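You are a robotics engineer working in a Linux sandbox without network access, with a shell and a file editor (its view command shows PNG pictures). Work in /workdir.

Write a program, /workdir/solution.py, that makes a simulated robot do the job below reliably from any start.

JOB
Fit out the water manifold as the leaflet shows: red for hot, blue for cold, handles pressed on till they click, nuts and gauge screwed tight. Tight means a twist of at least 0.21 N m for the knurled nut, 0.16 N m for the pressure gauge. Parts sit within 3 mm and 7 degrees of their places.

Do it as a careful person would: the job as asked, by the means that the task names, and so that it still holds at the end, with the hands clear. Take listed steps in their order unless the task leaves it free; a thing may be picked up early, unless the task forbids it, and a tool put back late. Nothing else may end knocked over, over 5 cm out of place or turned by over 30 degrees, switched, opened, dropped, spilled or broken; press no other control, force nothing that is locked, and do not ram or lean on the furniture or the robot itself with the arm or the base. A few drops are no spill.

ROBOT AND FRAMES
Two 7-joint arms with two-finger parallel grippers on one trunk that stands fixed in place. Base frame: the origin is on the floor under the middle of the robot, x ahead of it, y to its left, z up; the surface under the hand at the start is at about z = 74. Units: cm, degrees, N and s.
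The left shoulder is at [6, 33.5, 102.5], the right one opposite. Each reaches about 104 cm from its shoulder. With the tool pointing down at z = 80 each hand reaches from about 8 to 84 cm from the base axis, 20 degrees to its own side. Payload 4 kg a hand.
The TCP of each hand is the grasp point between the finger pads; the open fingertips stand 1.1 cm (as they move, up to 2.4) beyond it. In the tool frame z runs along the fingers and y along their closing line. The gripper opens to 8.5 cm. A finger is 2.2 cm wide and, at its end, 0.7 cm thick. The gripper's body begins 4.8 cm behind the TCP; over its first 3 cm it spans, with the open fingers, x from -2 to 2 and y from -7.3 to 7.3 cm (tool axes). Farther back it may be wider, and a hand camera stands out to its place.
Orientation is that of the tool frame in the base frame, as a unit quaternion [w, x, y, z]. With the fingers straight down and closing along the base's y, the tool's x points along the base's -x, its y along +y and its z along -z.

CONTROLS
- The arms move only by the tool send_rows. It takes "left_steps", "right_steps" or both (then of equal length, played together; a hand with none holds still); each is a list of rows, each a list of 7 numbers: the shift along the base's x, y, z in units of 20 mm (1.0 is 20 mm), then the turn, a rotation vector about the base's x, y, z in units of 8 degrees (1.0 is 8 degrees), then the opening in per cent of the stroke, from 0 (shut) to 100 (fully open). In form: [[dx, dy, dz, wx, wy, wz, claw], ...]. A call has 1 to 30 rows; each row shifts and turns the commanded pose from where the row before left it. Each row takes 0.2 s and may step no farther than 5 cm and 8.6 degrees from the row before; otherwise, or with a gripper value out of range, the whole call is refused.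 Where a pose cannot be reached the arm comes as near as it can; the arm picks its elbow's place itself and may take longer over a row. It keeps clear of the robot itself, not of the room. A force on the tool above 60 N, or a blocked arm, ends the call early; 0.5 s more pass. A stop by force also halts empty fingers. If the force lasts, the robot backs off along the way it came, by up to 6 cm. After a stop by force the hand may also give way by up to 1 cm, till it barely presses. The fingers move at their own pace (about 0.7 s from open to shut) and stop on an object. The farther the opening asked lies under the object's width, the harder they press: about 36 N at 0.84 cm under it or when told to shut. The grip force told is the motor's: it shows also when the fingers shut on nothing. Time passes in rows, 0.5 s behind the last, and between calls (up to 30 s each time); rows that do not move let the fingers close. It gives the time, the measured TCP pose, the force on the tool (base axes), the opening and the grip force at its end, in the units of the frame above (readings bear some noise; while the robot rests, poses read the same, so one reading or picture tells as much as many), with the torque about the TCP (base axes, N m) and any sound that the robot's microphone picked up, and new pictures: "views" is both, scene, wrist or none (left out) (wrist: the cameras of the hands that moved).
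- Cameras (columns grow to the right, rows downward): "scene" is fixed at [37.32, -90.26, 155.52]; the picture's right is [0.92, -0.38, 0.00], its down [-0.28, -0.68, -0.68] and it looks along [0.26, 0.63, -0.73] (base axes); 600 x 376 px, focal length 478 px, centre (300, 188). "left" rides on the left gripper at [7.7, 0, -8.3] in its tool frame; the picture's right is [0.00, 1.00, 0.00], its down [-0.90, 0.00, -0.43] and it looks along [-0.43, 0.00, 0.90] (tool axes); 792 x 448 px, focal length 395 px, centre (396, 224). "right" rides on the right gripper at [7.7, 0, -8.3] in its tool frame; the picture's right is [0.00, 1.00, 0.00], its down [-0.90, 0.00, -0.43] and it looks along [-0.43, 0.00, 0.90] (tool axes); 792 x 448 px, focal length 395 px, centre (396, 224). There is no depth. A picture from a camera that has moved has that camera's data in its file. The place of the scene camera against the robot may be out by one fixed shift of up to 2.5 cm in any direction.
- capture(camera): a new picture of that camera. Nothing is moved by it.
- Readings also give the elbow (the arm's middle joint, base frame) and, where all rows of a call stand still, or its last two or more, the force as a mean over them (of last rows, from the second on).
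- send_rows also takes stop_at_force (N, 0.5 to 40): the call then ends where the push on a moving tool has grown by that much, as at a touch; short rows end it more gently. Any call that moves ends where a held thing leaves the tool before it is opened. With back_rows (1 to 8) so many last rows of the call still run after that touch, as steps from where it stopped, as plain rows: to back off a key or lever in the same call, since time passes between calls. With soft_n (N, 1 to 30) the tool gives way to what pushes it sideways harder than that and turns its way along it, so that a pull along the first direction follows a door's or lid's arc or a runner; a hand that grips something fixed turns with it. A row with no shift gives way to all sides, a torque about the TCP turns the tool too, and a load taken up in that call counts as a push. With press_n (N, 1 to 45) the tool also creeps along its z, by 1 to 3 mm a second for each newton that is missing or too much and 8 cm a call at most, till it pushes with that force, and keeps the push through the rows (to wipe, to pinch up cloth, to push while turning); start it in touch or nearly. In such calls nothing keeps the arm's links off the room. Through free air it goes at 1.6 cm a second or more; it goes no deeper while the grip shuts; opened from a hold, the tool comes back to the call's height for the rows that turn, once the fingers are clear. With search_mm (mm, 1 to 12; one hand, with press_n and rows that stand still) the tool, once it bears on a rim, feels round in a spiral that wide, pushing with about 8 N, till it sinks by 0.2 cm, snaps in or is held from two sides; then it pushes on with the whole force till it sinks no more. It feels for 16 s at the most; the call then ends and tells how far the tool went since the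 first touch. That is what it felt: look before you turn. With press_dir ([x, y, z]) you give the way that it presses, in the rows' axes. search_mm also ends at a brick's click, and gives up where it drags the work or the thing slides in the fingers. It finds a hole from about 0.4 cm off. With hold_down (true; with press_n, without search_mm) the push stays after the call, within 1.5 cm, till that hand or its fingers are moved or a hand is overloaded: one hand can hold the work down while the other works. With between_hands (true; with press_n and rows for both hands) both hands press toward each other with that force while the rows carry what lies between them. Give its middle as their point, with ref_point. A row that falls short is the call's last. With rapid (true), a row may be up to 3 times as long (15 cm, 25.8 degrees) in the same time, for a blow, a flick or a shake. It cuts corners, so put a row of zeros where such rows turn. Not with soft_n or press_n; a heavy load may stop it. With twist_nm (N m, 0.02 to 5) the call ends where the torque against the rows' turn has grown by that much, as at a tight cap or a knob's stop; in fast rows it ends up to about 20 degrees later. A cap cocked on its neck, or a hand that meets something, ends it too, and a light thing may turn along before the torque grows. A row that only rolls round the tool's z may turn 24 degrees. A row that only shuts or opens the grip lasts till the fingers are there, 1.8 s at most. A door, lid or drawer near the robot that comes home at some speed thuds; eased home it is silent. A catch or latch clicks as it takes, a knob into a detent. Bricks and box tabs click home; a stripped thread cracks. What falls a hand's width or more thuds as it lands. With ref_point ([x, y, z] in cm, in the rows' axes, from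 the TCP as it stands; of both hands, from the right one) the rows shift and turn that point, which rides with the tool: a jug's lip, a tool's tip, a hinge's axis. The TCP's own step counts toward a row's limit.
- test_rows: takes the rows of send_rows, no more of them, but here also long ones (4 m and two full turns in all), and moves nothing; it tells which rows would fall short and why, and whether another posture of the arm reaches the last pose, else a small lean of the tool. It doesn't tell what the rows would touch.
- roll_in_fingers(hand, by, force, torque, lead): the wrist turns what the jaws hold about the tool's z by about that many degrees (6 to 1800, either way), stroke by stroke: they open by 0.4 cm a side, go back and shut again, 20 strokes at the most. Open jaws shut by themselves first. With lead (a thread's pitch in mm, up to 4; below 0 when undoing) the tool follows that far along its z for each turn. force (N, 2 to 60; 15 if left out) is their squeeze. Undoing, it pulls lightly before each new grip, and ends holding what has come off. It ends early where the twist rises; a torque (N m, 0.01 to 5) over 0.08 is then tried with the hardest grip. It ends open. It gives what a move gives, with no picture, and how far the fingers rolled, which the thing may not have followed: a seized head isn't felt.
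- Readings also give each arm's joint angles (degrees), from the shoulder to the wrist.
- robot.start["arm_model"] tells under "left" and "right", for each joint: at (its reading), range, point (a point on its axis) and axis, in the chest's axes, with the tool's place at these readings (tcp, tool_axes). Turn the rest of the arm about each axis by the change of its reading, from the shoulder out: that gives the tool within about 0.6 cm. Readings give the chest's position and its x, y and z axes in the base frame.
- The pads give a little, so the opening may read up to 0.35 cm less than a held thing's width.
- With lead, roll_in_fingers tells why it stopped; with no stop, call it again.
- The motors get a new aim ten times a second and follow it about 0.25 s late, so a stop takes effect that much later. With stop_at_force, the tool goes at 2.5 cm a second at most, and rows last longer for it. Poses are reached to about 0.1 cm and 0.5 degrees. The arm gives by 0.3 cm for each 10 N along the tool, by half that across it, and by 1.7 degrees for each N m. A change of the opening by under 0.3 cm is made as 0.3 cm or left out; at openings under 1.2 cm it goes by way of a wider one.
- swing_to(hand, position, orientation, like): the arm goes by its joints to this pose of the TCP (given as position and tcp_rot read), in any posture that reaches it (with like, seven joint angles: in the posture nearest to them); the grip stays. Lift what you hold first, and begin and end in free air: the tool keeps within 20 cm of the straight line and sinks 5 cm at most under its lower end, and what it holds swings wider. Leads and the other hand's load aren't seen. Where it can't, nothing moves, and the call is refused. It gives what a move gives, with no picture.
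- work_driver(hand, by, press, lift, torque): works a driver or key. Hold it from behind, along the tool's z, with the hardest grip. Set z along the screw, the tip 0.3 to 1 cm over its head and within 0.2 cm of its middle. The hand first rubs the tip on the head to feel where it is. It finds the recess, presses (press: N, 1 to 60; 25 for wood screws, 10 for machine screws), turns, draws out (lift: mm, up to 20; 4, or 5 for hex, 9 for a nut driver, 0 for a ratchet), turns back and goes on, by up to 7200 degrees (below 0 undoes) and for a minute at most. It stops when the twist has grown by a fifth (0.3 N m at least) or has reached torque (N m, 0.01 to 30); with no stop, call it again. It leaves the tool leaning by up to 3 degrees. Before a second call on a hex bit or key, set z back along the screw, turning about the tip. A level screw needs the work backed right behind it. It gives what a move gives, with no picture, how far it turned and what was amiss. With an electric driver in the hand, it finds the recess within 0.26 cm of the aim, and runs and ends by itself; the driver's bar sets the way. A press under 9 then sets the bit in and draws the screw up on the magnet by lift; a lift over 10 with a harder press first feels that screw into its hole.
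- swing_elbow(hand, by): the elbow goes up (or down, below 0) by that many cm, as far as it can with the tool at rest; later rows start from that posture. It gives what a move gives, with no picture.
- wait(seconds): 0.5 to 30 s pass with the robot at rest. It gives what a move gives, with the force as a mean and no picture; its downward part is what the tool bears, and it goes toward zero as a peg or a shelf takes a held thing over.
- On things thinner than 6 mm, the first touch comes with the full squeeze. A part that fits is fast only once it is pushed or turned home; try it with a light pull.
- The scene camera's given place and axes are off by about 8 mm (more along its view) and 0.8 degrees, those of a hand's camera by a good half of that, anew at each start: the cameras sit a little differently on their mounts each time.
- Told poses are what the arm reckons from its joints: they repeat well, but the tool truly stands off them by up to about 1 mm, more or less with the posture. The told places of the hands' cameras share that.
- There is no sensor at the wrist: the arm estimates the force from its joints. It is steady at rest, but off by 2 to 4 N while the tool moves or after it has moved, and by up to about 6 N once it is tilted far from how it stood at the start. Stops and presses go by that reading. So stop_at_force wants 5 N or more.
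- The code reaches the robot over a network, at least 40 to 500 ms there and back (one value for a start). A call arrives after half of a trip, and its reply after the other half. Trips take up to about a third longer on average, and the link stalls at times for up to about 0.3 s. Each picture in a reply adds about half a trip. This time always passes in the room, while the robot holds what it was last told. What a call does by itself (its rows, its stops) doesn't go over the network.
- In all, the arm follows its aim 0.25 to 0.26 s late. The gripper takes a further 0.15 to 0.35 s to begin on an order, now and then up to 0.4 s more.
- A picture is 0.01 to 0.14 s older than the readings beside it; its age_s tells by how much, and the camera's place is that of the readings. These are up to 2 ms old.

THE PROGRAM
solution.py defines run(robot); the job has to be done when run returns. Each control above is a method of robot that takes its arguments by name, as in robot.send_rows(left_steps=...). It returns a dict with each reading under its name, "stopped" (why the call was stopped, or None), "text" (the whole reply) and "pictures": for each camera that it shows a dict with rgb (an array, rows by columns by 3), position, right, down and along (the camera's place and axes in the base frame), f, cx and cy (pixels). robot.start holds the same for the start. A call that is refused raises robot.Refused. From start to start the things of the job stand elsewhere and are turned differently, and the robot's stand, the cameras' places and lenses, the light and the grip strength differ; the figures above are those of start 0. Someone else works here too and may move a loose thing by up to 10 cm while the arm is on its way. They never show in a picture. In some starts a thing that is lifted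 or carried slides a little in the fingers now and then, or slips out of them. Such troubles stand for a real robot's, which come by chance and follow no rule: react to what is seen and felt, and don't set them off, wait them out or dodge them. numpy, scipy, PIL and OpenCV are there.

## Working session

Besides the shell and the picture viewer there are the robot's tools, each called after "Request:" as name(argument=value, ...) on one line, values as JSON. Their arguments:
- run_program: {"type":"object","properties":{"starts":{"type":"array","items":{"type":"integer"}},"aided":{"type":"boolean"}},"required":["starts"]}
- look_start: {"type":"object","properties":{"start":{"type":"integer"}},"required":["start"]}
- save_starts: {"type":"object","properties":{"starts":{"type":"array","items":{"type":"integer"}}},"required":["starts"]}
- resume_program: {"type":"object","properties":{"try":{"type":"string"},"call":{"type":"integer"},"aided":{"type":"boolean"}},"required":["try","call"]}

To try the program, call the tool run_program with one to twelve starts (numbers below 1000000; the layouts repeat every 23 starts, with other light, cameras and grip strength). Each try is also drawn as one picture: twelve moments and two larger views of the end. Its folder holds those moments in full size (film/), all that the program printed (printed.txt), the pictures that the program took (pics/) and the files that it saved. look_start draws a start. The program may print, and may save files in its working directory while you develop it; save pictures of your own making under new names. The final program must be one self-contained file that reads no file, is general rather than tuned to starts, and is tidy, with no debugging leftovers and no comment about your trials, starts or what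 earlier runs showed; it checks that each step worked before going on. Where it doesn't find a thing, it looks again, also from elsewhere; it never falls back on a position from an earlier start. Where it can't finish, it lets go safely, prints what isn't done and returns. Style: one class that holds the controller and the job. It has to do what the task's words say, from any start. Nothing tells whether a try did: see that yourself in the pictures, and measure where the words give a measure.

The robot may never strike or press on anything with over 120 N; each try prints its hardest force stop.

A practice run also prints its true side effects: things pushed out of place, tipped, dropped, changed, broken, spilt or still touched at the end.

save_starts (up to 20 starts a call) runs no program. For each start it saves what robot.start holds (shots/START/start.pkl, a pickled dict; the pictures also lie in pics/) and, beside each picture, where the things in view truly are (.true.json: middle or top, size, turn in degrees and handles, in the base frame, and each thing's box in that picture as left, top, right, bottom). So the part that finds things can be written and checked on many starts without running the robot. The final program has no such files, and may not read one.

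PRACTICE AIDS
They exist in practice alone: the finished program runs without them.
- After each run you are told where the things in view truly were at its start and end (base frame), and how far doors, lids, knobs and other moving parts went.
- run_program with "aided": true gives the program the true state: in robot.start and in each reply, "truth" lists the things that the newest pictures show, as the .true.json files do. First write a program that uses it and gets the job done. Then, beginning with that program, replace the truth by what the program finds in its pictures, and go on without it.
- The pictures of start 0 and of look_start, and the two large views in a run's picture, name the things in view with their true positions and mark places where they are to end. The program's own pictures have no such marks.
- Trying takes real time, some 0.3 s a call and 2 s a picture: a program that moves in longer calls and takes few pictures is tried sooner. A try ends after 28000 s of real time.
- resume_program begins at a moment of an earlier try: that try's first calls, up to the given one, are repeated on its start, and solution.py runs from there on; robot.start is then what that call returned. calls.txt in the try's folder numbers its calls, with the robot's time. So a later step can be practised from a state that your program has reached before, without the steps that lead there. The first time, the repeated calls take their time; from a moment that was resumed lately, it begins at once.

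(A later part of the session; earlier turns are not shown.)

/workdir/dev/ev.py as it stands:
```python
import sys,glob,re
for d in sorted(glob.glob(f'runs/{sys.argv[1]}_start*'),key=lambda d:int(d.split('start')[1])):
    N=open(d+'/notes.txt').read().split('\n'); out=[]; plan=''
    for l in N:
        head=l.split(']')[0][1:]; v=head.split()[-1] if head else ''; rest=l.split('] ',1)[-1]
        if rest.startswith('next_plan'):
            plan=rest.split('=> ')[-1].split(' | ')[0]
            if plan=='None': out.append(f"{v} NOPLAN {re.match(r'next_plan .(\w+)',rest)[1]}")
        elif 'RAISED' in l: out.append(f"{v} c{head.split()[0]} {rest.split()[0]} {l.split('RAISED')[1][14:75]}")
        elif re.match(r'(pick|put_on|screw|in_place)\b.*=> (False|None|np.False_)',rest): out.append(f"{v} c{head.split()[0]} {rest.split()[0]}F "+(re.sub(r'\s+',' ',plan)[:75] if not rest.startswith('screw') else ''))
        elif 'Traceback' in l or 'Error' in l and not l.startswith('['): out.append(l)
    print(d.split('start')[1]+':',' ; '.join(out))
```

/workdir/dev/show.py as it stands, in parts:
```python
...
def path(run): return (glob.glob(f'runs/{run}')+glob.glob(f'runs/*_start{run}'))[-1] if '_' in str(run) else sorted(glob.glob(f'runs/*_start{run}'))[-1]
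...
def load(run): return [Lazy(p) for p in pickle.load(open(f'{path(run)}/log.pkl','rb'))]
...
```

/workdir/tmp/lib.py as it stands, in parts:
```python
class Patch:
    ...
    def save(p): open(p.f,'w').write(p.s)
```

Request:
run_program(starts=[408,405,413,421], aided=true)

```text
start 408: the program ran to its end; ended at 2263 s after 975 calls; force stops 0; side effects: none; picture: runs/041_start408/film.png
truly, at the start (base frame, cm): red pipe middle [55.5, 8.7, 78.1], turned -90.0 degrees; ferrule middle [52.5, -27.4, 74.5], turned -6.0 degrees; red pipe middle [65.5, 8.7, 78.1], turned -90.0 degrees; ferrule middle [75.3, -38.3, 74.5], turned -101.0 degrees; blue pipe middle [70.5, 8.7, 78.1], turned -90.0 degrees; ferrule middle [60.7, -48.2, 74.5], turned -133.0 degrees; blue pipe middle [60.5, 8.7, 78.1], turned -90.0 degrees; ferrule middle [52.5, -42.4, 74.5], turned 40.0 degrees; knurled nut middle [49.2, -7.9, 75.2], turned -101.0 degrees; red valve handle middle [73.5, -47.1, 74.8], turned 119.0 degrees; knurled nut middle [39.8, -8.6, 75.2], turned -96.0 degrees; red valve handle middle [79.1, -19.4, 74.8], turned 112.0 degrees; knurled nut middle [68.3, 0.9, 75.2], turned 148.0 degrees; blue valve handle middle [49.0, -33.3, 74.8], turned 76.0 degrees; knurled nut middle [63.0, 14.5, 75.2], turned -147.0 degrees; blue valve handle middle [81.3, -45.5, 74.8], turned 176.0 degrees
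truly, at the end (base frame, cm): red pipe middle [62.5, -7.7, 82.2], turned -150.0 degrees; red pipe middle [62.5, -14.3, 82.2], turned -119.0 degrees; blue pipe middle [62.5, -29.3, 82.2], turned -120.0 degrees; blue pipe middle [62.6, -22.7, 82.2], turned -91.0 degrees; knurled nut middle [62.5, -14.3, 80.7], turned -150.0 degrees; red valve handle middle [68.3, -7.7, 81.3], turned -90.0 degrees; knurled nut middle [62.5, -22.7, 80.7], turned 177.0 degrees; red valve handle middle [68.3, -14.3, 81.3], turned -90.0 degrees; knurled nut middle [62.5, -7.7, 80.7], turned 90.0 degrees; blue valve handle middle [68.3, -22.7, 81.3], turned -90.0 degrees; knurled nut middle [62.5, -29.3, 80.7], turned -138.0 degrees; blue valve handle middle [68.3, -29.3, 81.3], turned 90.0 degrees; pressure gauge middle [73.0, -18.5, 81.7], turned -133.0 degrees; manifold leaflet middle [94.6, -18.5, 87.3], turned -90.0 degrees; leg socket middle [55.5, 70.8, 75.8], turned -90.0 degrees; locking pin middle [54.5, 33.4, 76.7], turned -90.0 degrees

start 405: the program ran to its end; ended at 2304 s after 887 calls; force stops 0; side effects: none; picture: runs/041_start405/film.png
truly, at the start (base frame, cm): red pipe middle [50.5, 3.7, 78.1], turned -90.0 degrees; ferrule middle [58.6, -41.0, 74.5], turned -17.0 degrees; red pipe middle [60.5, 3.7, 78.1], turned -90.0 degrees; ferrule middle [54.3, -54.8, 74.5], turned -40.0 degrees; blue pipe middle [65.5, 3.7, 78.1], turned -90.0 degrees; ferrule middle [50.6, -50.3, 74.5], turned -150.0 degrees; blue pipe middle [55.5, 3.7, 78.1], turned -90.0 degrees; ferrule middle [47.4, -21.3, 74.5], turned 44.0 degrees; knurled nut middle [50.8, -28.9, 75.2], turned 7.0 degrees; red valve handle middle [72.8, -47.6, 74.8], turned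 150.0 degrees; knurled nut middle [53.8, -3.0, 75.2], turned -22.0 degrees; red valve handle middle [52.2, -44.6, 74.8], turned -146.0 degrees; knurled nut middle [46.1, -2.6, 75.2], turned 69.0 degrees; blue valve handle middle [37.5, -46.2, 74.8], turned -27.0 degrees; knurled nut middle [43.9, 5.0, 75.2], turned -152.0 degrees; blue valve handle middle [88.0, -48.8, 74.8], turned -121.0 degrees
truly, at the end (base frame, cm): red pipe middle [57.5, -12.7, 82.2], turned -135.0 degrees; ferrule middle [57.6, -34.3, 81.0], turned 73.0 degrees; red pipe middle [57.5, -19.3, 82.2], turned -90.0 degrees; blue pipe middle [57.5, -34.3, 82.2], turned -89.0 degrees; blue pipe middle [57.5, -27.7, 82.2], turned -90.0 degrees; ferrule middle [57.6, -27.7, 81.0], turned 74.0 degrees; knurled nut middle [57.5, -12.7, 80.7], turned 178.0 degrees; red valve handle middle [63.3, -19.3, 81.3], turned -90.0 degrees; knurled nut middle [57.5, -34.3, 80.7], turned 66.0 degrees; red valve handle middle [63.3, -12.7, 81.3], turned -90.0 degrees; knurled nut middle [57.5, -27.7, 80.7], turned -125.0 degrees; blue valve handle middle [63.3, -27.7, 81.3], turned -90.0 degrees; knurled nut middle [57.5, -19.3, 80.7], turned 117.0 degrees; blue valve handle middle [63.3, -34.3, 81.3], turned 90.0 degrees; pressure gauge middle [68.0, -23.5, 81.7], turned 120.0 degrees; manifold leaflet middle [89.3, -20.4, 87.3], turned -93.0 degrees

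start 413: the program ran to its end; ended at 2140 s after 891 calls; force stops 0; side effects: none; picture: runs/041_start413/film.png
truly, at the start (base frame, cm): red pipe middle [50.5, 8.7, 78.1], turned -90.0 degrees; ferrule middle [75.6, -16.0, 74.5], turned -74.0 degrees; red pipe middle [60.5, 8.7, 78.1], turned -90.0 degrees; ferrule middle [76.5, -22.7, 74.5], turned -38.0 degrees; blue pipe middle [65.5, 8.7, 78.1], turned -90.0 degrees; ferrule middle [51.9, -41.0, 74.5], turned 107.0 degrees; blue pipe middle [55.5, 8.7, 78.1], turned -90.0 degrees; ferrule middle [45.4, -23.8, 74.5], turned -170.0 degrees; knurled nut middle [42.5, -9.7, 75.2], turned 144.0 degrees; red valve handle middle [88.2, -43.7, 74.8], turned 101.0 degrees; knurled nut middle [78.7, 13.2, 75.2], turned 78.0 degrees; red valve handle middle [61.8, -43.7, 74.8], turned -104.0 degrees; knurled nut middle [33.1, -3.4, 75.2], turned -68.0 degrees; blue valve handle middle [47.1, -32.4, 74.8], turned -164.0 degrees; knurled nut middle [39.5, -18.7, 75.2], turned -89.0 degrees; blue valve handle middle [57.9, -49.8, 74.8], turned 22.0 degrees
truly, at the end (base frame, cm): red pipe middle [57.5, -7.7, 82.2], turned -134.0 degrees; ferrule middle [57.5, -29.3, 81.0], turned -119.0 degrees; red pipe middle [57.5, -14.3, 82.2], turned -89.0 degrees; ferrule middle [57.5, -22.6, 81.0], turned -54.0 degrees; blue pipe middle [57.5, -29.3, 82.2], turned -120.0 degrees; blue pipe middle [57.5, -22.7, 82.2], turned -89.0 degrees; ferrule middle [57.5, -14.3, 81.0], turned -168.0 degrees; knurled nut middle [57.5, -14.3, 80.7], turned 118.0 degrees; red valve handle middle [63.3, -14.3, 81.3], turned -90.0 degrees; knurled nut middle [57.5, -7.7, 80.7], turned -115.0 degrees; red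 valve handle middle [63.3, -7.7, 81.3], turned -90.0 degrees; knurled nut middle [57.5, -22.7, 80.7], turned 83.0 degrees; blue valve handle middle [63.3, -29.3, 81.3], turned -90.0 degrees; knurled nut middle [57.5, -29.3, 80.7], turned -170.0 degrees; blue valve handle middle [63.3, -22.7, 81.3], turned -90.0 degrees; pressure gauge middle [68.0, -18.5, 81.7], turned -4.0 degrees

start 421: the program ran to its end; ended at 1902 s after 816 calls; force stops 0; side effects: none; picture: runs/041_start421/film.png
truly, at the start (base frame, cm): red pipe middle [50.5, 13.7, 78.1], turned -90.0 degrees; ferrule middle [49.6, -5.0, 74.5], turned -173.0 degrees; red pipe middle [60.5, 13.7, 78.1], turned -90.0 degrees; ferrule middle [49.1, -23.7, 74.5], turned 64.0 degrees; blue pipe middle [65.5, 13.7, 78.1], turned -90.0 degrees; ferrule middle [65.0, -44.0, 74.5], turned 144.0 degrees; blue pipe middle [55.5, 13.7, 78.1], turned -90.0 degrees; ferrule middle [44.1, -28.0, 74.5], turned -42.0 degrees; knurled nut middle [40.0, -7.0, 75.2], turned 56.0 degrees; red valve handle middle [52.7, -29.5, 74.8], turned 62.0 degrees; knurled nut middle [83.5, 14.6, 75.2], turned 31.0 degrees; red valve handle middle [61.7, -34.4, 74.8], turned -23.0 degrees; knurled nut middle [44.9, 6.3, 75.2], turned 102.0 degrees; blue valve handle middle [73.0, -40.4, 74.8], turned -9.0 degrees; knurled nut middle [66.7, 8.2, 75.2], turned 13.0 degrees; blue valve handle middle [75.7, -23.8, 74.8], turned -135.0 degrees
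truly, at the end (base frame, cm): red pipe middle [57.5, -2.7, 82.2], turned -152.0 degrees; ferrule middle [57.6, -9.3, 81.0], turned 127.0 degrees; red pipe middle [57.5, -9.3, 82.2], turned -104.0 degrees; ferrule middle [57.6, -17.7, 81.0], turned 110.0 degrees; blue pipe middle [57.5, -24.3, 82.2], turned -119.0 degrees; blue pipe middle [57.5, -17.7, 82.2], turned -89.0 degrees; ferrule middle [57.6, -24.3, 81.0], turned -43.0 degrees; knurled nut middle [57.5, -24.3, 80.7], turned -99.0 degrees; red valve handle middle [63.3, -9.3, 81.3], turned -90.0 degrees; knurled nut middle [57.5, -17.7, 80.7], turned -96.0 degrees; red valve handle middle [63.3, -2.7, 81.3], turned -90.0 degrees; knurled nut middle [57.5, -9.3, 80.7], turned -115.0 degrees; blue valve handle middle [63.3, -17.7, 81.3], turned -90.0 degrees; knurled nut middle [57.5, -2.7, 80.7], turned -26.0 degrees; blue valve handle middle [63.3, -24.3, 81.3], turned -90.0 degrees; pressure gauge middle [68.0, -13.5, 81.7], turned 144.0 degrees
```

```bash
cd /workdir; python3 dev/ev.py 041 | cut -c1-600; cp dev/main.py dev/main_final2.py; cp dev/main.py solution.py; python3 -m pyflakes solution.py 2>&1 | head -5; grep -nE "open\(|pickle|truth|print\(" solution.py; wc -l solution.py
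```

```text
405: v62 c469 set_down 'out of reach') ; v92 c746 pickF <stand nut[40.92 9. 75.58] l90 s0.72 hold[150. 32.] sk0 -> [39.3 7.3 76.4][
408: v81 c637 pickF <stand nut[31.38 0.14 75.58] l90 s0.72 hold[121. 32.] sk0 -> [48.9 -4. 76.4 ; v85 c648 set_down 'the part slipped out of the fingers') ; v111 c833 set_down 'the part slipped out of the fingers')
413: v20 c80 set_down 'out of reach') ; v76 c559 pickF <stand nut[42.62 0.36 75.58] l90 s0.66 hold[128. 32.] sk0 -> [44.7 -1.2 76.
421: v67 c558 pickF <stand nut[38.33 2.84 75.58] l90 s0.70 hold[323. 39.] sk0 -> [39.1 2.3 76.6
python3.13: No module named pyflakes
301:def footprint(points):
962:        table = footprint(np.c_[MAP_X[top], MAP_Y[top]])
963:        self.board = footprint(placed(self.manifold, manifold_solids()[0]))
977:        cells = footprint(solid)
997:        return widened(np.any([footprint(corners(part)) for part in parts] + [np.zeros(MAP_X.shape, bool)], 0), margin)
1733:            print(f"Stopped: {trouble}")
1736:            print(f"Not done: the {site.colour} {site.kind} at {site.centre.round(1)}")
1739:                print(f"Not tight: the {part.kind} at {part.centre.round(1)}")
1743 solution.py
```

Request:
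run_program(starts=[424,425,426,427,428,429,430,431,432,433,434,435], aided=false)

```text
start 424: the program ran to its end; ended at 1551 s after 619 calls; force stops 0; side effects: none; picture: runs/042_start424/film.png
truly, at the start (base frame, cm): red pipe middle [55.5, 3.7, 78.1], turned -90.0 degrees; ferrule middle [55.8, -43.4, 74.5], turned -158.0 degrees; red pipe middle [65.5, 3.7, 78.1], turned -90.0 degrees; ferrule middle [50.2, -40.2, 74.5], turned 66.0 degrees; blue pipe middle [70.5, 3.7, 78.1], turned -90.0 degrees; ferrule middle [79.2, -29.7, 74.5], turned 132.0 degrees; blue pipe middle [60.5, 3.7, 78.1], turned -90.0 degrees; ferrule middle [74.2, -44.4, 74.5], turned -100.0 degrees; knurled nut middle [51.3, -12.8, 75.2], turned 93.0 degrees; red valve handle middle [78.2, -47.7, 74.8], turned 178.0 degrees; knurled nut middle [78.3, -5.3, 75.2], turned 98.0 degrees; red valve handle middle [68.6, -53.9, 74.8], turned 30.0 degrees; knurled nut middle [62.2, -3.3, 75.2], turned -31.0 degrees; blue valve handle middle [61.5, -44.6, 74.8], turned 22.0 degrees; knurled nut middle [51.4, -19.3, 75.2], turned 157.0 degrees; blue valve handle middle [56.0, -50.6, 74.8], turned 178.0 degrees
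truly, at the end (base frame, cm): red pipe middle [62.5, -12.7, 82.2], turned -135.0 degrees; red pipe middle [62.5, -19.3, 82.2], turned -91.0 degrees; blue pipe middle [62.5, -34.3, 82.2], turned -105.0 degrees; blue pipe middle [62.6, -27.7, 82.2], turned -92.0 degrees; knurled nut middle [62.5, -19.3, 80.7], turned 48.0 degrees; red valve handle middle [68.3, -19.3, 81.3], turned -90.0 degrees; knurled nut middle [62.5, -34.3, 80.7], turned 75.0 degrees; red valve handle middle [68.3, -12.7, 81.3], turned 90.0 degrees; knurled nut middle [62.5, -12.7, 80.7], turned -3.0 degrees; blue valve handle middle [68.3, -34.3, 81.3], turned -90.0 degrees; knurled nut middle [62.5, -27.7, 80.7], turned 127.0 degrees; blue valve handle middle [68.3, -27.7, 81.3], turned 90.0 degrees; pressure gauge middle [73.0, -23.5, 81.7], turned -47.0 degrees; manifold leaflet middle [93.0, -21.4, 87.3], turned -93.0 degrees; leg socket middle [55.5, 65.8, 75.8], turned -90.0 degrees; leg socket middle [55.5, 74.6, 75.8], turned -90.0 degrees

start 425: the program ran to its end; ended at 1612 s after 644 calls; force stops 0; side effects: none; picture: runs/042_start425/film.png
truly, at the start (base frame, cm): red pipe middle [50.5, 3.7, 78.1], turned -90.0 degrees; ferrule middle [47.4, -26.9, 74.5], turned -119.0 degrees; red pipe middle [60.5, 3.7, 78.1], turned -90.0 degrees; ferrule middle [49.6, -46.0, 74.5], turned -23.0 degrees; blue pipe middle [65.5, 3.7, 78.1], turned -90.0 degrees; ferrule middle [44.3, -21.6, 74.5], turned -16.0 degrees; blue pipe middle [55.5, 3.7, 78.1], turned -90.0 degrees; ferrule middle [54.5, -44.1, 74.5], turned 162.0 degrees; knurled nut middle [55.8, 11.8, 75.2], turned -81.0 degrees; red valve handle middle [73.4, -19.5, 74.8], turned -23.0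 degrees; knurled nut middle [35.6, -13.3, 75.2], turned 13.0 degrees; red valve handle middle [56.5, -50.2, 74.8], turned 14.0 degrees; knurled nut middle [73.6, -4.6, 75.2], turned 80.0 degrees; blue valve handle middle [50.3, -18.5, 74.8], turned 178.0 degrees; knurled nut middle [46.7, -2.9, 75.2], turned 84.0 degrees; blue valve handle middle [68.7, -46.8, 74.8], turned -79.0 degrees
truly, at the end (base frame, cm): red pipe middle [57.5, -12.7, 82.2], turned -135.0 degrees; ferrule middle [57.6, -27.7, 81.0], turned -150.0 degrees; red pipe middle [57.5, -19.3, 82.2], turned -93.0 degrees; blue pipe middle [57.5, -34.3, 82.2], turned -91.0 degrees; ferrule middle [57.6, -34.3, 81.0], turned -17.0 degrees; blue pipe middle [57.5, -27.7, 82.2], turned -75.0 degrees; knurled nut middle [57.5, -27.7, 80.7], turned -155.0 degrees; red valve handle middle [63.3, -19.3, 81.3], turned -90.0 degrees; knurled nut middle [57.5, -19.3, 80.7], turned -63.0 degrees; red valve handle middle [63.3, -12.7, 81.3], turned -90.0 degrees; knurled nut middle [57.5, -34.3, 80.7], turned 82.0 degrees; blue valve handle middle [63.3, -34.3, 81.3], turned -90.0 degrees; knurled nut middle [57.5, -12.7, 80.7], turned 105.0 degrees; blue valve handle middle [63.3, -27.7, 81.3], turned 90.0 degrees; pressure gauge middle [68.0, -23.5, 81.7], turned -51.0 degrees; manifold leaflet middle [87.9, -30.5, 87.3], turned -93.0 degrees

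start 426: the program ran to its end; ended at 1567 s after 660 calls; force stops 0; side effects: none; picture: runs/042_start426/film.png
truly, at the start (base frame, cm): red pipe middle [50.5, 3.7, 78.1], turned -90.0 degrees; ferrule middle [51.5, -17.2, 74.5], turned -178.0 degrees; red pipe middle [60.5, 3.7, 78.1], turned -90.0 degrees; ferrule middle [60.8, -42.8, 74.5], turned -149.0 degrees; blue pipe middle [65.5, 3.7, 78.1], turned -90.0 degrees; ferrule middle [75.8, -31.7, 74.5], turned 81.0 degrees; blue pipe middle [55.5, 3.7, 78.1], turned -90.0 degrees; ferrule middle [46.2, -26.6, 74.5], turned -97.0 degrees; knurled nut middle [44.9, -4.7, 75.2], turned 12.0 degrees; red valve handle middle [41.7, -44.3, 74.8], turned -103.0 degrees; knurled nut middle [56.8, 10.8, 75.2], turned 104.0 degrees; red valve handle middle [35.8, -46.9, 74.8], turned -2.0 degrees; knurled nut middle [40.4, -20.3, 75.2], turned 88.0 degrees; blue valve handle middle [52.3, -26.6, 74.8], turned 143.0 degrees; knurled nut middle [63.4, 10.9, 75.2], turned -68.0 degrees; blue valve handle middle [70.5, -50.0, 74.8], turned -92.0 degrees
truly, at the end (base frame, cm): red pipe middle [57.5, -12.7, 82.2], turned -135.0 degrees; ferrule middle [57.6, -34.3, 81.0], turned -172.0 degrees; red pipe middle [57.5, -19.3, 82.2], turned -87.0 degrees; ferrule middle [57.5, -12.7, 81.0], turned -149.0 degrees; blue pipe middle [57.5, -34.3, 82.2], turned -89.0 degrees; ferrule middle [57.5, -27.6, 81.0], turned 36.0 degrees; blue pipe middle [57.5, -27.7, 82.2], turned -89.0 degrees; ferrule middle [57.5, -19.3, 81.0], turned -91.0 degrees; knurled nut middle [57.5, -12.7, 80.7], turned 39.0 degrees; red valve handle middle [63.3, -19.3, 81.3], turned 90.0 degrees; knurled nut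 middle [57.5, -19.3, 80.7], turned 44.0 degrees; red valve handle middle [63.3, -12.7, 81.3], turned -90.0 degrees; knurled nut middle [57.5, -27.7, 80.7], turned 71.0 degrees; blue valve handle middle [63.3, -34.3, 81.3], turned -90.0 degrees; knurled nut middle [57.5, -34.3, 80.7], turned -99.0 degrees; blue valve handle middle [63.3, -27.7, 81.3], turned -90.0 degrees

start 427: the program ran to its end; ended at 1539 s after 636 calls; force stops 0; side effects: none; picture: runs/042_start427/film.png
truly, at the start (base frame, cm): red pipe middle [50.5, 8.7, 78.1], turned -90.0 degrees; ferrule middle [49.6, -13.8, 74.5], turned 163.0 degrees; red pipe middle [60.5, 8.7, 78.1], turned -90.0 degrees; ferrule middle [72.6, -36.6, 74.5], turned -156.0 degrees; blue pipe middle [65.5, 8.7, 78.1], turned -90.0 degrees; ferrule middle [81.8, -43.0, 74.5], turned -63.0 degrees; blue pipe middle [55.5, 8.7, 78.1], turned -90.0 degrees; ferrule middle [75.9, -28.1, 74.5], turned -7.0 degrees; knurled nut middle [43.8, 10.1, 75.2], turned 31.0 degrees; red valve handle middle [47.5, -37.0, 74.8], turned 79.0 degrees; knurled nut middle [48.3, -4.7, 75.2], turned 141.0 degrees; red valve handle middle [71.3, -42.3, 74.8], turned 59.0 degrees; knurled nut middle [75.0, -1.3, 75.2], turned -31.0 degrees; blue valve handle middle [47.6, -22.1, 74.8], turned 37.0 degrees; knurled nut middle [76.2, 7.0, 75.2], turned 177.0 degrees; blue valve handle middle [58.7, -37.0, 74.8], turned 176.0 degrees
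truly, at the end (base frame, cm): red pipe middle [57.6, -7.7, 82.2], turned -140.0 degrees; ferrule middle [57.5, -14.3, 81.0], turned -153.0 degrees; red pipe middle [57.5, -14.3, 82.2], turned -89.0 degrees; ferrule middle [57.6, -7.7, 81.0], turned -142.0 degrees; blue pipe middle [57.5, -29.3, 82.2], turned -120.0 degrees; ferrule middle [57.5, -29.3, 81.0], turned -154.0 degrees; blue pipe middle [57.5, -22.7, 82.2], turned -90.0 degrees; ferrule middle [57.5, -22.7, 81.0], turned -53.0 degrees; knurled nut middle [57.5, -7.7, 80.7], turned 58.0 degrees; red valve handle middle [63.3, -14.3, 81.3], turned -90.0 degrees; knurled nut middle [57.5, -14.3, 80.7], turned 139.0 degrees; red valve handle middle [63.3, -7.7, 81.3], turned -90.0 degrees; knurled nut middle [57.5, -22.7, 80.7], turned -93.0 degrees; blue valve handle middle [63.3, -22.7, 81.3], turned -91.0 degrees; knurled nut middle [57.5, -29.3, 80.7], turned -146.0 degrees; blue valve handle middle [63.3, -29.3, 81.3], turned -90.0 degrees

start 428: the program ran to its end; ended at 1509 s after 624 calls; force stops 0; side effects: none; picture: runs/042_start428/film.png
truly, at the start (base frame, cm): red pipe middle [50.5, 3.7, 78.1], turned -90.0 degrees; ferrule middle [58.6, -41.0, 74.5], turned -17.0 degrees; red pipe middle [60.5, 3.7, 78.1], turned -90.0 degrees; ferrule middle [54.3, -54.8, 74.5], turned -40.0 degrees; blue pipe middle [65.5, 3.7, 78.1], turned -90.0 degrees; ferrule middle [50.6, -50.3, 74.5], turned -150.0 degrees; blue pipe middle [55.5, 3.7, 78.1], turned -90.0 degrees; ferrule middle [47.4, -21.3, 74.5], turned 44.0 degrees; knurled nut middle [50.8, -28.9, 75.2], turned 7.0 degrees; red valve handle middle [72.8, -47.6, 74.8], turned 150.0 degrees; knurled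 nut middle [53.8, -3.0, 75.2], turned -22.0 degrees; red valve handle middle [52.2, -44.6, 74.8], turned -146.0 degrees; knurled nut middle [46.1, -2.6, 75.2], turned 69.0 degrees; blue valve handle middle [37.5, -46.2, 74.8], turned -27.0 degrees; knurled nut middle [43.9, 5.0, 75.2], turned -152.0 degrees; blue valve handle middle [88.0, -48.8, 74.8], turned -121.0 degrees
truly, at the end (base frame, cm): red pipe middle [57.5, -12.7, 82.2], turned -134.0 degrees; ferrule middle [57.5, -34.3, 81.0], turned 73.0 degrees; red pipe middle [57.5, -19.3, 82.2], turned -89.0 degrees; blue pipe middle [57.5, -34.3, 82.2], turned -91.0 degrees; blue pipe middle [57.5, -27.7, 82.2], turned -91.0 degrees; ferrule middle [57.6, -27.7, 81.0], turned 74.0 degrees; knurled nut middle [57.5, -34.3, 80.7], turned 165.0 degrees; red valve handle middle [63.3, -19.3, 81.3], turned -90.0 degrees; knurled nut middle [57.5, -12.7, 80.7], turned 6.0 degrees; red valve handle middle [63.3, -12.7, 81.3], turned -90.0 degrees; knurled nut middle [57.5, -19.3, 80.7], turned 67.0 degrees; blue valve handle middle [63.3, -27.7, 81.3], turned -90.0 degrees; knurled nut middle [57.5, -27.7, 80.7], turned -169.0 degrees; blue valve handle middle [63.3, -34.3, 81.3], turned 90.0 degrees; pressure gauge middle [68.0, -23.5, 81.7], turned 119.0 degrees; leg socket middle [50.5, 65.8, 75.8], turned -90.0 degrees

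start 429: the program ran to its end; ended at 1535 s after 626 calls; force stops 0; side effects: none; picture: runs/042_start429/film.png
truly, at the start (base frame, cm): red pipe middle [50.5, 8.7, 78.1], turned -90.0 degrees; ferrule middle [76.7, -43.7, 74.5], turned -132.0 degrees; red pipe middle [60.5, 8.7, 78.1], turned -90.0 degrees; ferrule middle [49.3, -22.3, 74.5], turned -115.0 degrees; blue pipe middle [65.5, 8.7, 78.1], turned -90.0 degrees; ferrule middle [41.2, -33.1, 74.5], turned -105.0 degrees; blue pipe middle [55.5, 8.7, 78.1], turned -90.0 degrees; ferrule middle [58.6, -41.6, 74.5], turned -35.0 degrees; knurled nut middle [80.3, 10.7, 75.2], turned -170.0 degrees; red valve handle middle [43.9, -40.5, 74.8], turned -109.0 degrees; knurled nut middle [75.4, 1.7, 75.2], turned -93.0 degrees; red valve handle middle [75.4, -28.5, 74.8], turned 93.0 degrees; knurled nut middle [53.6, 1.8, 75.2], turned -96.0 degrees; blue valve handle middle [47.0, -48.8, 74.8], turned 96.0 degrees; knurled nut middle [64.5, 14.1, 75.2], turned 172.0 degrees; blue valve handle middle [64.1, -46.1, 74.8], turned 84.0 degrees
truly, at the end (base frame, cm): red pipe middle [57.5, -7.7, 82.2], turned -138.0 degrees; red pipe middle [57.5, -14.3, 82.2], turned -91.0 degrees; blue pipe middle [57.5, -29.3, 82.2], turned -114.0 degrees; blue pipe middle [57.6, -22.7, 82.2], turned -89.0 degrees; knurled nut middle [57.5, -22.7, 80.7], turned 98.0 degrees; red valve handle middle [63.3, -7.7, 81.3], turned 90.0 degrees; knurled nut middle [57.5, -14.3, 80.7], turned -85.0 degrees; red valve handle middle [63.3, -14.3, 81.3], turned -90.0 degrees; knurled nut middle [57.5, -7.7, 80.7], turned -68.0 degrees; blue valve handle middle [63.3, -22.7, 81.3], turned -90.0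 degrees; knurled nut middle [57.5, -29.3, 80.7], turned -107.0 degrees; blue valve handle middle [63.3, -29.3, 81.3], turned -90.0 degrees; pressure gauge middle [68.0, -18.5, 81.7], turned -82.0 degrees; leg socket middle [50.5, 70.8, 75.8], turned -90.0 degrees; manifold leaflet middle [89.6, -18.0, 87.3], turned -89.0 degrees; locking pin middle [49.5, 33.4, 76.7], turned -90.0 degrees

start 430: the program ran to its end; ended at 1452 s after 609 calls; force stops 0; side effects: none; picture: runs/042_start430/film.png
truly, at the start (base frame, cm): red pipe middle [50.5, 3.7, 78.1], turned -90.0 degrees; ferrule middle [76.3, -35.7, 74.5], turned 67.0 degrees; red pipe middle [60.5, 3.7, 78.1], turned -90.0 degrees; ferrule middle [41.3, -21.6, 74.5], turned -18.0 degrees; blue pipe middle [65.5, 3.7, 78.1], turned -90.0 degrees; ferrule middle [40.6, -31.7, 74.5], turned -162.0 degrees; blue pipe middle [55.5, 3.7, 78.1], turned -90.0 degrees; ferrule middle [36.7, -36.2, 74.5], turned -131.0 degrees; knurled nut middle [75.1, -15.7, 75.2], turned -3.0 degrees; red valve handle middle [54.1, -40.3, 74.8], turned -159.0 degrees; knurled nut middle [48.6, -24.4, 75.2], turned -134.0 degrees; red valve handle middle [75.7, -44.0, 74.8], turned -100.0 degrees; knurled nut middle [85.8, 5.7, 75.2], turned -50.0 degrees; blue valve handle middle [48.2, -31.2, 74.8], turned 161.0 degrees; knurled nut middle [33.1, -3.3, 75.2], turned 51.0 degrees; blue valve handle middle [60.8, -49.3, 74.8], turned 13.0 degrees
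truly, at the end (base frame, cm): red pipe middle [57.6, -12.7, 82.2], turned -138.0 degrees; ferrule middle [57.6, -27.7, 81.0], turned 66.0 degrees; red pipe middle [57.6, -19.3, 82.2], turned -90.0 degrees; ferrule middle [57.6, -19.3, 81.0], turned -19.0 degrees; blue pipe middle [57.5, -34.3, 82.2], turned -92.0 degrees; ferrule middle [57.6, -12.7, 81.0], turned -163.0 degrees; blue pipe middle [57.6, -27.7, 82.2], turned -92.0 degrees; knurled nut middle [57.5, -27.7, 80.7], turned -62.0 degrees; red valve handle middle [63.3, -19.3, 81.3], turned -89.0 degrees; knurled nut middle [57.5, -19.3, 80.7], turned -174.0 degrees; red valve handle middle [63.3, -12.7, 81.3], turned -90.0 degrees; knurled nut middle [57.5, -34.3, 80.7], turned -21.0 degrees; blue valve handle middle [63.3, -34.3, 81.3], turned -90.0 degrees; knurled nut middle [57.5, -12.7, 80.7], turned 79.0 degrees; blue valve handle middle [63.3, -27.7, 81.3], turned -90.0 degrees; pressure gauge middle [68.0, -23.5, 81.7], turned -29.0 degrees

start 431: the program ran to its end; ended at 1480 s after 644 calls; force stops 0; side effects: none; picture: runs/042_start431/film.png
truly, at the start (base frame, cm): red pipe middle [55.5, 8.7, 78.1], turned -90.0 degrees; ferrule middle [52.5, -27.4, 74.5], turned -6.0 degrees; red pipe middle [65.5, 8.7, 78.1], turned -90.0 degrees; ferrule middle [75.3, -38.2, 74.5], turned -101.0 degrees; blue pipe middle [70.5, 8.7, 78.1], turned -90.0 degrees; ferrule middle [60.7, -48.2, 74.5], turned -133.0 degrees; blue pipe middle [60.5, 8.7, 78.1], turned -90.0 degrees; ferrule middle [52.5, -42.4, 74.5], turned 40.0 degrees; knurled nut middle [49.2, -7.8, 75.2], turned -101.0 degrees; red valve handle middle [73.5, -47.1, 74.8], turned 119.0 degrees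; knurled nut middle [39.8, -8.5, 75.2], turned -96.0 degrees; red valve handle middle [79.1, -19.4, 74.8], turned 112.0 degrees; knurled nut middle [68.3, 0.9, 75.2], turned 148.0 degrees; blue valve handle middle [49.0, -33.3, 74.8], turned 76.0 degrees; knurled nut middle [63.0, 14.5, 75.2], turned -147.0 degrees; blue valve handle middle [81.3, -45.5, 74.8], turned 176.0 degrees
truly, at the end (base frame, cm): red pipe middle [62.6, -7.7, 82.2], turned -139.0 degrees; ferrule middle [62.6, -22.7, 81.0], turned 39.0 degrees; red pipe middle [62.5, -14.3, 82.2], turned -119.0 degrees; ferrule middle [62.6, -29.3, 81.0], turned -72.0 degrees; blue pipe middle [62.5, -29.3, 82.2], turned -132.0 degrees; blue pipe middle [62.6, -22.7, 82.2], turned -89.0 degrees; knurled nut middle [62.5, -7.7, 80.7], turned -72.0 degrees; red valve handle middle [68.3, -7.7, 81.3], turned -90.0 degrees; knurled nut middle [62.5, -14.3, 80.7], turned -112.0 degrees; red valve handle middle [68.3, -14.3, 81.3], turned -90.0 degrees; knurled nut middle [62.5, -22.7, 80.7], turned 170.0 degrees; blue valve handle middle [68.3, -22.7, 81.3], turned -90.0 degrees; knurled nut middle [62.5, -29.3, 80.7], turned 180.0 degrees; blue valve handle middle [68.3, -29.3, 81.3], turned -90.0 degrees; pressure gauge middle [73.0, -18.5, 81.7], turned 56.0 degrees; manifold leaflet middle [94.6, -18.5, 87.3], turned -90.0 degrees

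start 432: the program ran to its end; ended at 1689 s after 613 calls; force stops 0; side effects: none; picture: runs/042_start432/film.png
truly, at the start (base frame, cm): red pipe middle [50.5, 13.7, 78.1], turned -90.0 degrees; ferrule middle [81.1, -35.1, 74.5], turned -117.0 degrees; red pipe middle [60.5, 13.7, 78.1], turned -90.0 degrees; ferrule middle [63.9, -36.2, 74.5], turned 131.0 degrees; blue pipe middle [65.5, 13.7, 78.1], turned -90.0 degrees; ferrule middle [50.6, -37.4, 74.5], turned 110.0 degrees; blue pipe middle [55.5, 13.7, 78.1], turned -90.0 degrees; ferrule middle [59.3, -44.1, 74.5], turned 156.0 degrees; knurled nut middle [53.0, 5.5, 75.2], turned -2.0 degrees; red valve handle middle [91.2, -41.0, 74.8], turned -115.0 degrees; knurled nut middle [74.6, -2.2, 75.2], turned -173.0 degrees; red valve handle middle [83.7, -42.7, 74.8], turned -172.0 degrees; knurled nut middle [70.6, 5.7, 75.2], turned 124.0 degrees; blue valve handle middle [43.7, -40.6, 74.8], turned 84.0 degrees; knurled nut middle [45.8, 7.2, 75.2], turned 63.0 degrees; blue valve handle middle [73.7, -18.1, 74.8], turned 125.0 degrees
truly, at the end (base frame, cm): red pipe middle [57.5, -2.7, 82.2], turned -148.0 degrees; ferrule middle [57.5, -24.3, 81.0], turned 3.0 degrees; red pipe middle [57.5, -9.3, 82.2], turned -105.0 degrees; ferrule middle [57.6, -2.7, 81.0], turned 126.0 degrees; blue pipe middle [57.5, -24.3, 82.2], turned -119.0 degrees; blue pipe middle [57.6, -17.7, 82.2], turned -89.0 degrees; knurled nut middle [57.5, -2.7, 80.7], turned 26.0 degrees; red valve handle middle [63.3, -9.3, 81.3], turned 90.0 degrees; knurled nut middle [57.5, -17.7, 80.7], turned 140.0 degrees; red valve handle middle [63.3, -2.7, 81.3], turned -90.0 degrees; knurled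 nut middle [57.5, -24.3, 80.7], turned 108.0 degrees; blue valve handle middle [63.3, -17.7, 81.3], turned -90.0 degrees; knurled nut middle [57.5, -9.3, 80.7], turned 30.0 degrees; blue valve handle middle [63.3, -24.3, 81.3], turned -90.0 degrees; pressure gauge middle [68.0, -13.5, 81.7], turned -93.0 degrees; locking pin middle [49.5, 38.4, 76.7], turned -90.0 degrees

start 433: the program ran to its end; ended at 1327 s after 577 calls; force stops 0; side effects: none; picture: runs/042_start433/film.png
truly, at the start (base frame, cm): red pipe middle [55.5, 3.7, 78.1], turned -90.0 degrees; ferrule middle [39.7, -37.3, 74.5], turned 155.0 degrees; red pipe middle [65.5, 3.7, 78.1], turned -90.0 degrees; ferrule middle [70.7, -53.4, 74.5], turned 63.0 degrees; blue pipe middle [70.5, 3.7, 78.1], turned -90.0 degrees; ferrule middle [51.1, -41.1, 74.5], turned 85.0 degrees; blue pipe middle [60.5, 3.7, 78.1], turned -90.0 degrees; ferrule middle [50.3, -33.7, 74.5], turned 136.0 degrees; knurled nut middle [44.1, -20.6, 75.2], turned 124.0 degrees; red valve handle middle [59.7, -46.4, 74.8], turned -166.0 degrees; knurled nut middle [84.9, 10.4, 75.2], turned -125.0 degrees; red valve handle middle [74.2, -44.0, 74.8], turned 46.0 degrees; knurled nut middle [48.4, -28.3, 75.2], turned 102.0 degrees; blue valve handle middle [52.0, -20.0, 74.8], turned 115.0 degrees; knurled nut middle [81.4, -31.4, 75.2], turned 153.0 degrees; blue valve handle middle [81.0, -40.1, 74.8], turned -29.0 degrees
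truly, at the end (base frame, cm): red pipe middle [62.5, -12.7, 82.2], turned -137.0 degrees; red pipe middle [62.5, -19.3, 82.2], turned -90.0 degrees; blue pipe middle [62.5, -34.3, 82.2], turned -107.0 degrees; blue pipe middle [62.6, -27.7, 82.2], turned -91.0 degrees; knurled nut middle [62.5, -19.3, 80.7], turned 119.0 degrees; red valve handle middle [68.3, -12.7, 81.3], turned 90.0 degrees; knurled nut middle [62.5, -34.3, 80.7], turned -143.0 degrees; red valve handle middle [68.3, -19.3, 81.3], turned -90.0 degrees; knurled nut middle [62.5, -12.7, 80.7], turned 127.0 degrees; blue valve handle middle [68.3, -27.7, 81.3], turned -90.0 degrees; knurled nut middle [62.5, -27.7, 80.7], turned 98.0 degrees; blue valve handle middle [68.3, -34.3, 81.3], turned 90.0 degrees; pressure gauge middle [73.0, -23.5, 81.7], turned 13.0 degrees; leg socket middle [55.5, 65.8, 75.8], turned -90.0 degrees; manifold leaflet middle [95.3, -30.0, 87.3], turned -91.0 degrees; leg socket middle [55.5, 74.6, 75.8], turned -90.0 degrees

start 434: the program ran to its end; ended at 1531 s after 616 calls; force stops 0; side effects: none; picture: runs/042_start434/film.png
truly, at the start (base frame, cm): red pipe middle [50.5, 3.7, 78.1], turned -90.0 degrees; ferrule middle [65.2, -56.2, 74.5], turned 9.0 degrees; red pipe middle [60.5, 3.7, 78.1], turned -90.0 degrees; ferrule middle [42.6, -33.3, 74.5], turned 104.0 degrees; blue pipe middle [65.5, 3.7, 78.1], turned -90.0 degrees; ferrule middle [80.7, -49.2, 74.5], turned -98.0 degrees; blue pipe middle [55.5, 3.7, 78.1], turned -90.0 degrees; ferrule middle [45.9, -49.7, 74.5], turned 91.0 degrees; knurled nut middle [38.8, 3.2, 75.2], turned -66.0 degrees; red valve handle middle [51.5, -17.2, 74.8], turned -151.0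 degrees; knurled nut middle [49.0, -32.5, 75.2], turned -81.0 degrees; red valve handle middle [73.3, -41.3, 74.8], turned -149.0 degrees; knurled nut middle [67.5, 10.0, 75.2], turned -107.0 degrees; blue valve handle middle [57.4, -48.8, 74.8], turned -177.0 degrees; knurled nut middle [76.5, -24.2, 75.2], turned -98.0 degrees; blue valve handle middle [46.6, -39.4, 74.8], turned 157.0 degrees
truly, at the end (base frame, cm): red pipe middle [57.5, -12.7, 82.2], turned -135.0 degrees; red pipe middle [57.5, -19.3, 82.2], turned -91.0 degrees; blue pipe middle [57.5, -34.3, 82.2], turned -89.0 degrees; blue pipe middle [57.5, -27.7, 82.2], turned -92.0 degrees; knurled nut middle [57.5, -34.3, 80.7], turned -170.0 degrees; red valve handle middle [63.3, -19.3, 81.3], turned 90.0 degrees; knurled nut middle [57.5, -12.7, 80.7], turned -116.0 degrees; red valve handle middle [63.3, -12.7, 81.3], turned -90.0 degrees; knurled nut middle [57.5, -27.7, 80.7], turned 178.0 degrees; blue valve handle middle [63.3, -27.7, 81.3], turned -90.0 degrees; knurled nut middle [57.5, -19.3, 80.7], turned -100.0 degrees; blue valve handle middle [63.3, -34.3, 81.3], turned -90.0 degrees; pressure gauge middle [68.0, -23.5, 81.7], turned -83.0 degrees; manifold leaflet middle [89.6, -21.0, 87.3], turned -90.0 degrees; leg socket middle [59.3, 65.8, 75.8], turned -90.0 degrees; locking pin middle [49.5, 28.4, 76.7], turned -90.0 degrees

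start 435: the program ran to its end; ended at 1732 s after 641 calls; force stops 0; side effects: none; picture: runs/042_start435/film.png
truly, at the start (base frame, cm): red pipe middle [50.5, 13.7, 78.1], turned -90.0 degrees; ferrule middle [46.1, -21.9, 74.5], turned 102.0 degrees; red pipe middle [60.5, 13.7, 78.1], turned -90.0 degrees; ferrule middle [59.5, -34.7, 74.5], turned -147.0 degrees; blue pipe middle [65.5, 13.7, 78.1], turned -90.0 degrees; ferrule middle [50.5, -39.0, 74.5], turned 5.0 degrees; blue pipe middle [55.5, 13.7, 78.1], turned -90.0 degrees; ferrule middle [75.8, -26.6, 74.5], turned -110.0 degrees; knurled nut middle [46.7, -3.1, 75.2], turned 33.0 degrees; red valve handle middle [30.3, -25.5, 74.8], turned 122.0 degrees; knurled nut middle [46.7, 4.0, 75.2], turned -178.0 degrees; red valve handle middle [66.2, -39.2, 74.8], turned -39.0 degrees; knurled nut middle [75.3, -2.2, 75.2], turned -149.0 degrees; blue valve handle middle [39.5, -32.7, 74.8], turned 93.0 degrees; knurled nut middle [74.6, -11.1, 75.2], turned 58.0 degrees; blue valve handle middle [56.6, -40.8, 74.8], turned -78.0 degrees
truly, at the end (base frame, cm): red pipe middle [57.5, -2.7, 82.2], turned -150.0 degrees; ferrule middle [57.5, -17.7, 81.0], turned 100.0 degrees; red pipe middle [57.5, -9.3, 82.2], turned -105.0 degrees; blue pipe middle [57.5, -24.3, 82.2], turned -120.0 degrees; blue pipe middle [57.5, -17.7, 82.2], turned -89.0 degrees; ferrule middle [57.6, -24.3, 81.0], turned -157.0 degrees; knurled nut middle [57.5, -9.3, 80.7], turned 1.0 degrees; red valve handle middle [63.3, -2.7, 81.3], turned -90.0 degrees; knurled nut middle [57.5, -2.7, 80.7], turned -151.0 degrees; red valve handle middle [63.3, -9.3, 81.3], turned -90.0 degrees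; knurled nut middle [57.5, -24.3, 80.7], turned -159.0 degrees; blue valve handle middle [63.3, -17.7, 81.3], turned -90.0 degrees; knurled nut middle [57.5, -17.7, 80.7], turned 11.0 degrees; blue valve handle middle [63.3, -24.3, 81.3], turned -90.0 degrees; pressure gauge middle [68.0, -13.5, 81.7], turned 7.0 degrees; locking pin middle [49.5, 38.4, 76.7], turned -90.0 degrees
```

```bash
cd /workdir; cmp solution.py dev/main_final2.py && echo same; wc -l solution.py; ls runs | grep '^042' ; ls runs/042_start424* | head -30
```

```text
same
1743 solution.py
042_start424
042_start425
042_start426
042_start427
042_start428
042_start429
042_start430
042_start431
042_start432
042_start433
042_start434
042_start435
calls.txt
film
film.png
pics
printed.txt
solution.py
```

```bash
cd /workdir; python3 - <<'E'
from PIL import Image, ImageDraw
import glob, json, os, re
import numpy as np
ds=sorted(glob.glob('runs/042_start*'))
im=Image.open(ds[0]+'/film.png'); print(im.size)
for half in (0,1):
    sheet=Image.new('RGB',(640*3,362*2))
    for i,d in enumerate(ds[half*6:half*6+6]):
        c=Image.open(d+'/film.png').convert('RGB').crop((640,619,1280,981))
        ImageDraw.Draw(c).text((5,345),d[-3:],fill=(255,255,0))
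        sheet.paste(c,((i%3)*640,(i//3)*362))
    sheet.save(f'dev/end042_{half}.png')
for d in ds:
    ns=[]
    fs=sorted(glob.glob(d+'/pics/*_right.json'))
    for f in fs:
        n=int(os.path.basename(f).split('_')[0])
        j=json.load(open(f))
        if n>45 and abs(j['position'][2]-104)<0.8 and j['along'][2]<-0.97:
            ns.append(n)
    print(d, len(fs), ns, repr(open(d+'/printed.txt').read()[:200]), open(d+'/calls.txt').read().strip().split('\n')[-1][:100])
E
```

```text
(1280, 1000)
runs/042_start424 63 [492, 494, 495] '' 619 1550.7 s send_rows
runs/042_start425 55 [] '' 644 1612.0 s send_rows
runs/042_start426 58 [259, 262, 263] '' 660 1566.6 s send_rows
runs/042_start427 60 [] '' 636 1538.5 s send_rows
runs/042_start428 58 [174, 177, 178] '' 624 1508.8 s send_rows
runs/042_start429 69 [530, 531, 532, 604, 607, 608, 624, 626, 627] '' 626 1534.8 s send_rows
runs/042_start430 56 [] '' 609 1452.3 s send_rows
runs/042_start431 57 [246, 247, 249] '' 644 1480.2 s send_rows
runs/042_start432 57 [179, 181, 182] '' 613 1689.2 s send_rows
runs/042_start433 53 [] '' 577 1327.3 s send_rows
runs/042_start434 63 [] '' 616 1530.6 s send_rows
runs/042_start435 65 [139, 141, 143, 248, 251, 252] '' 641 1731.8 s send_rows
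```

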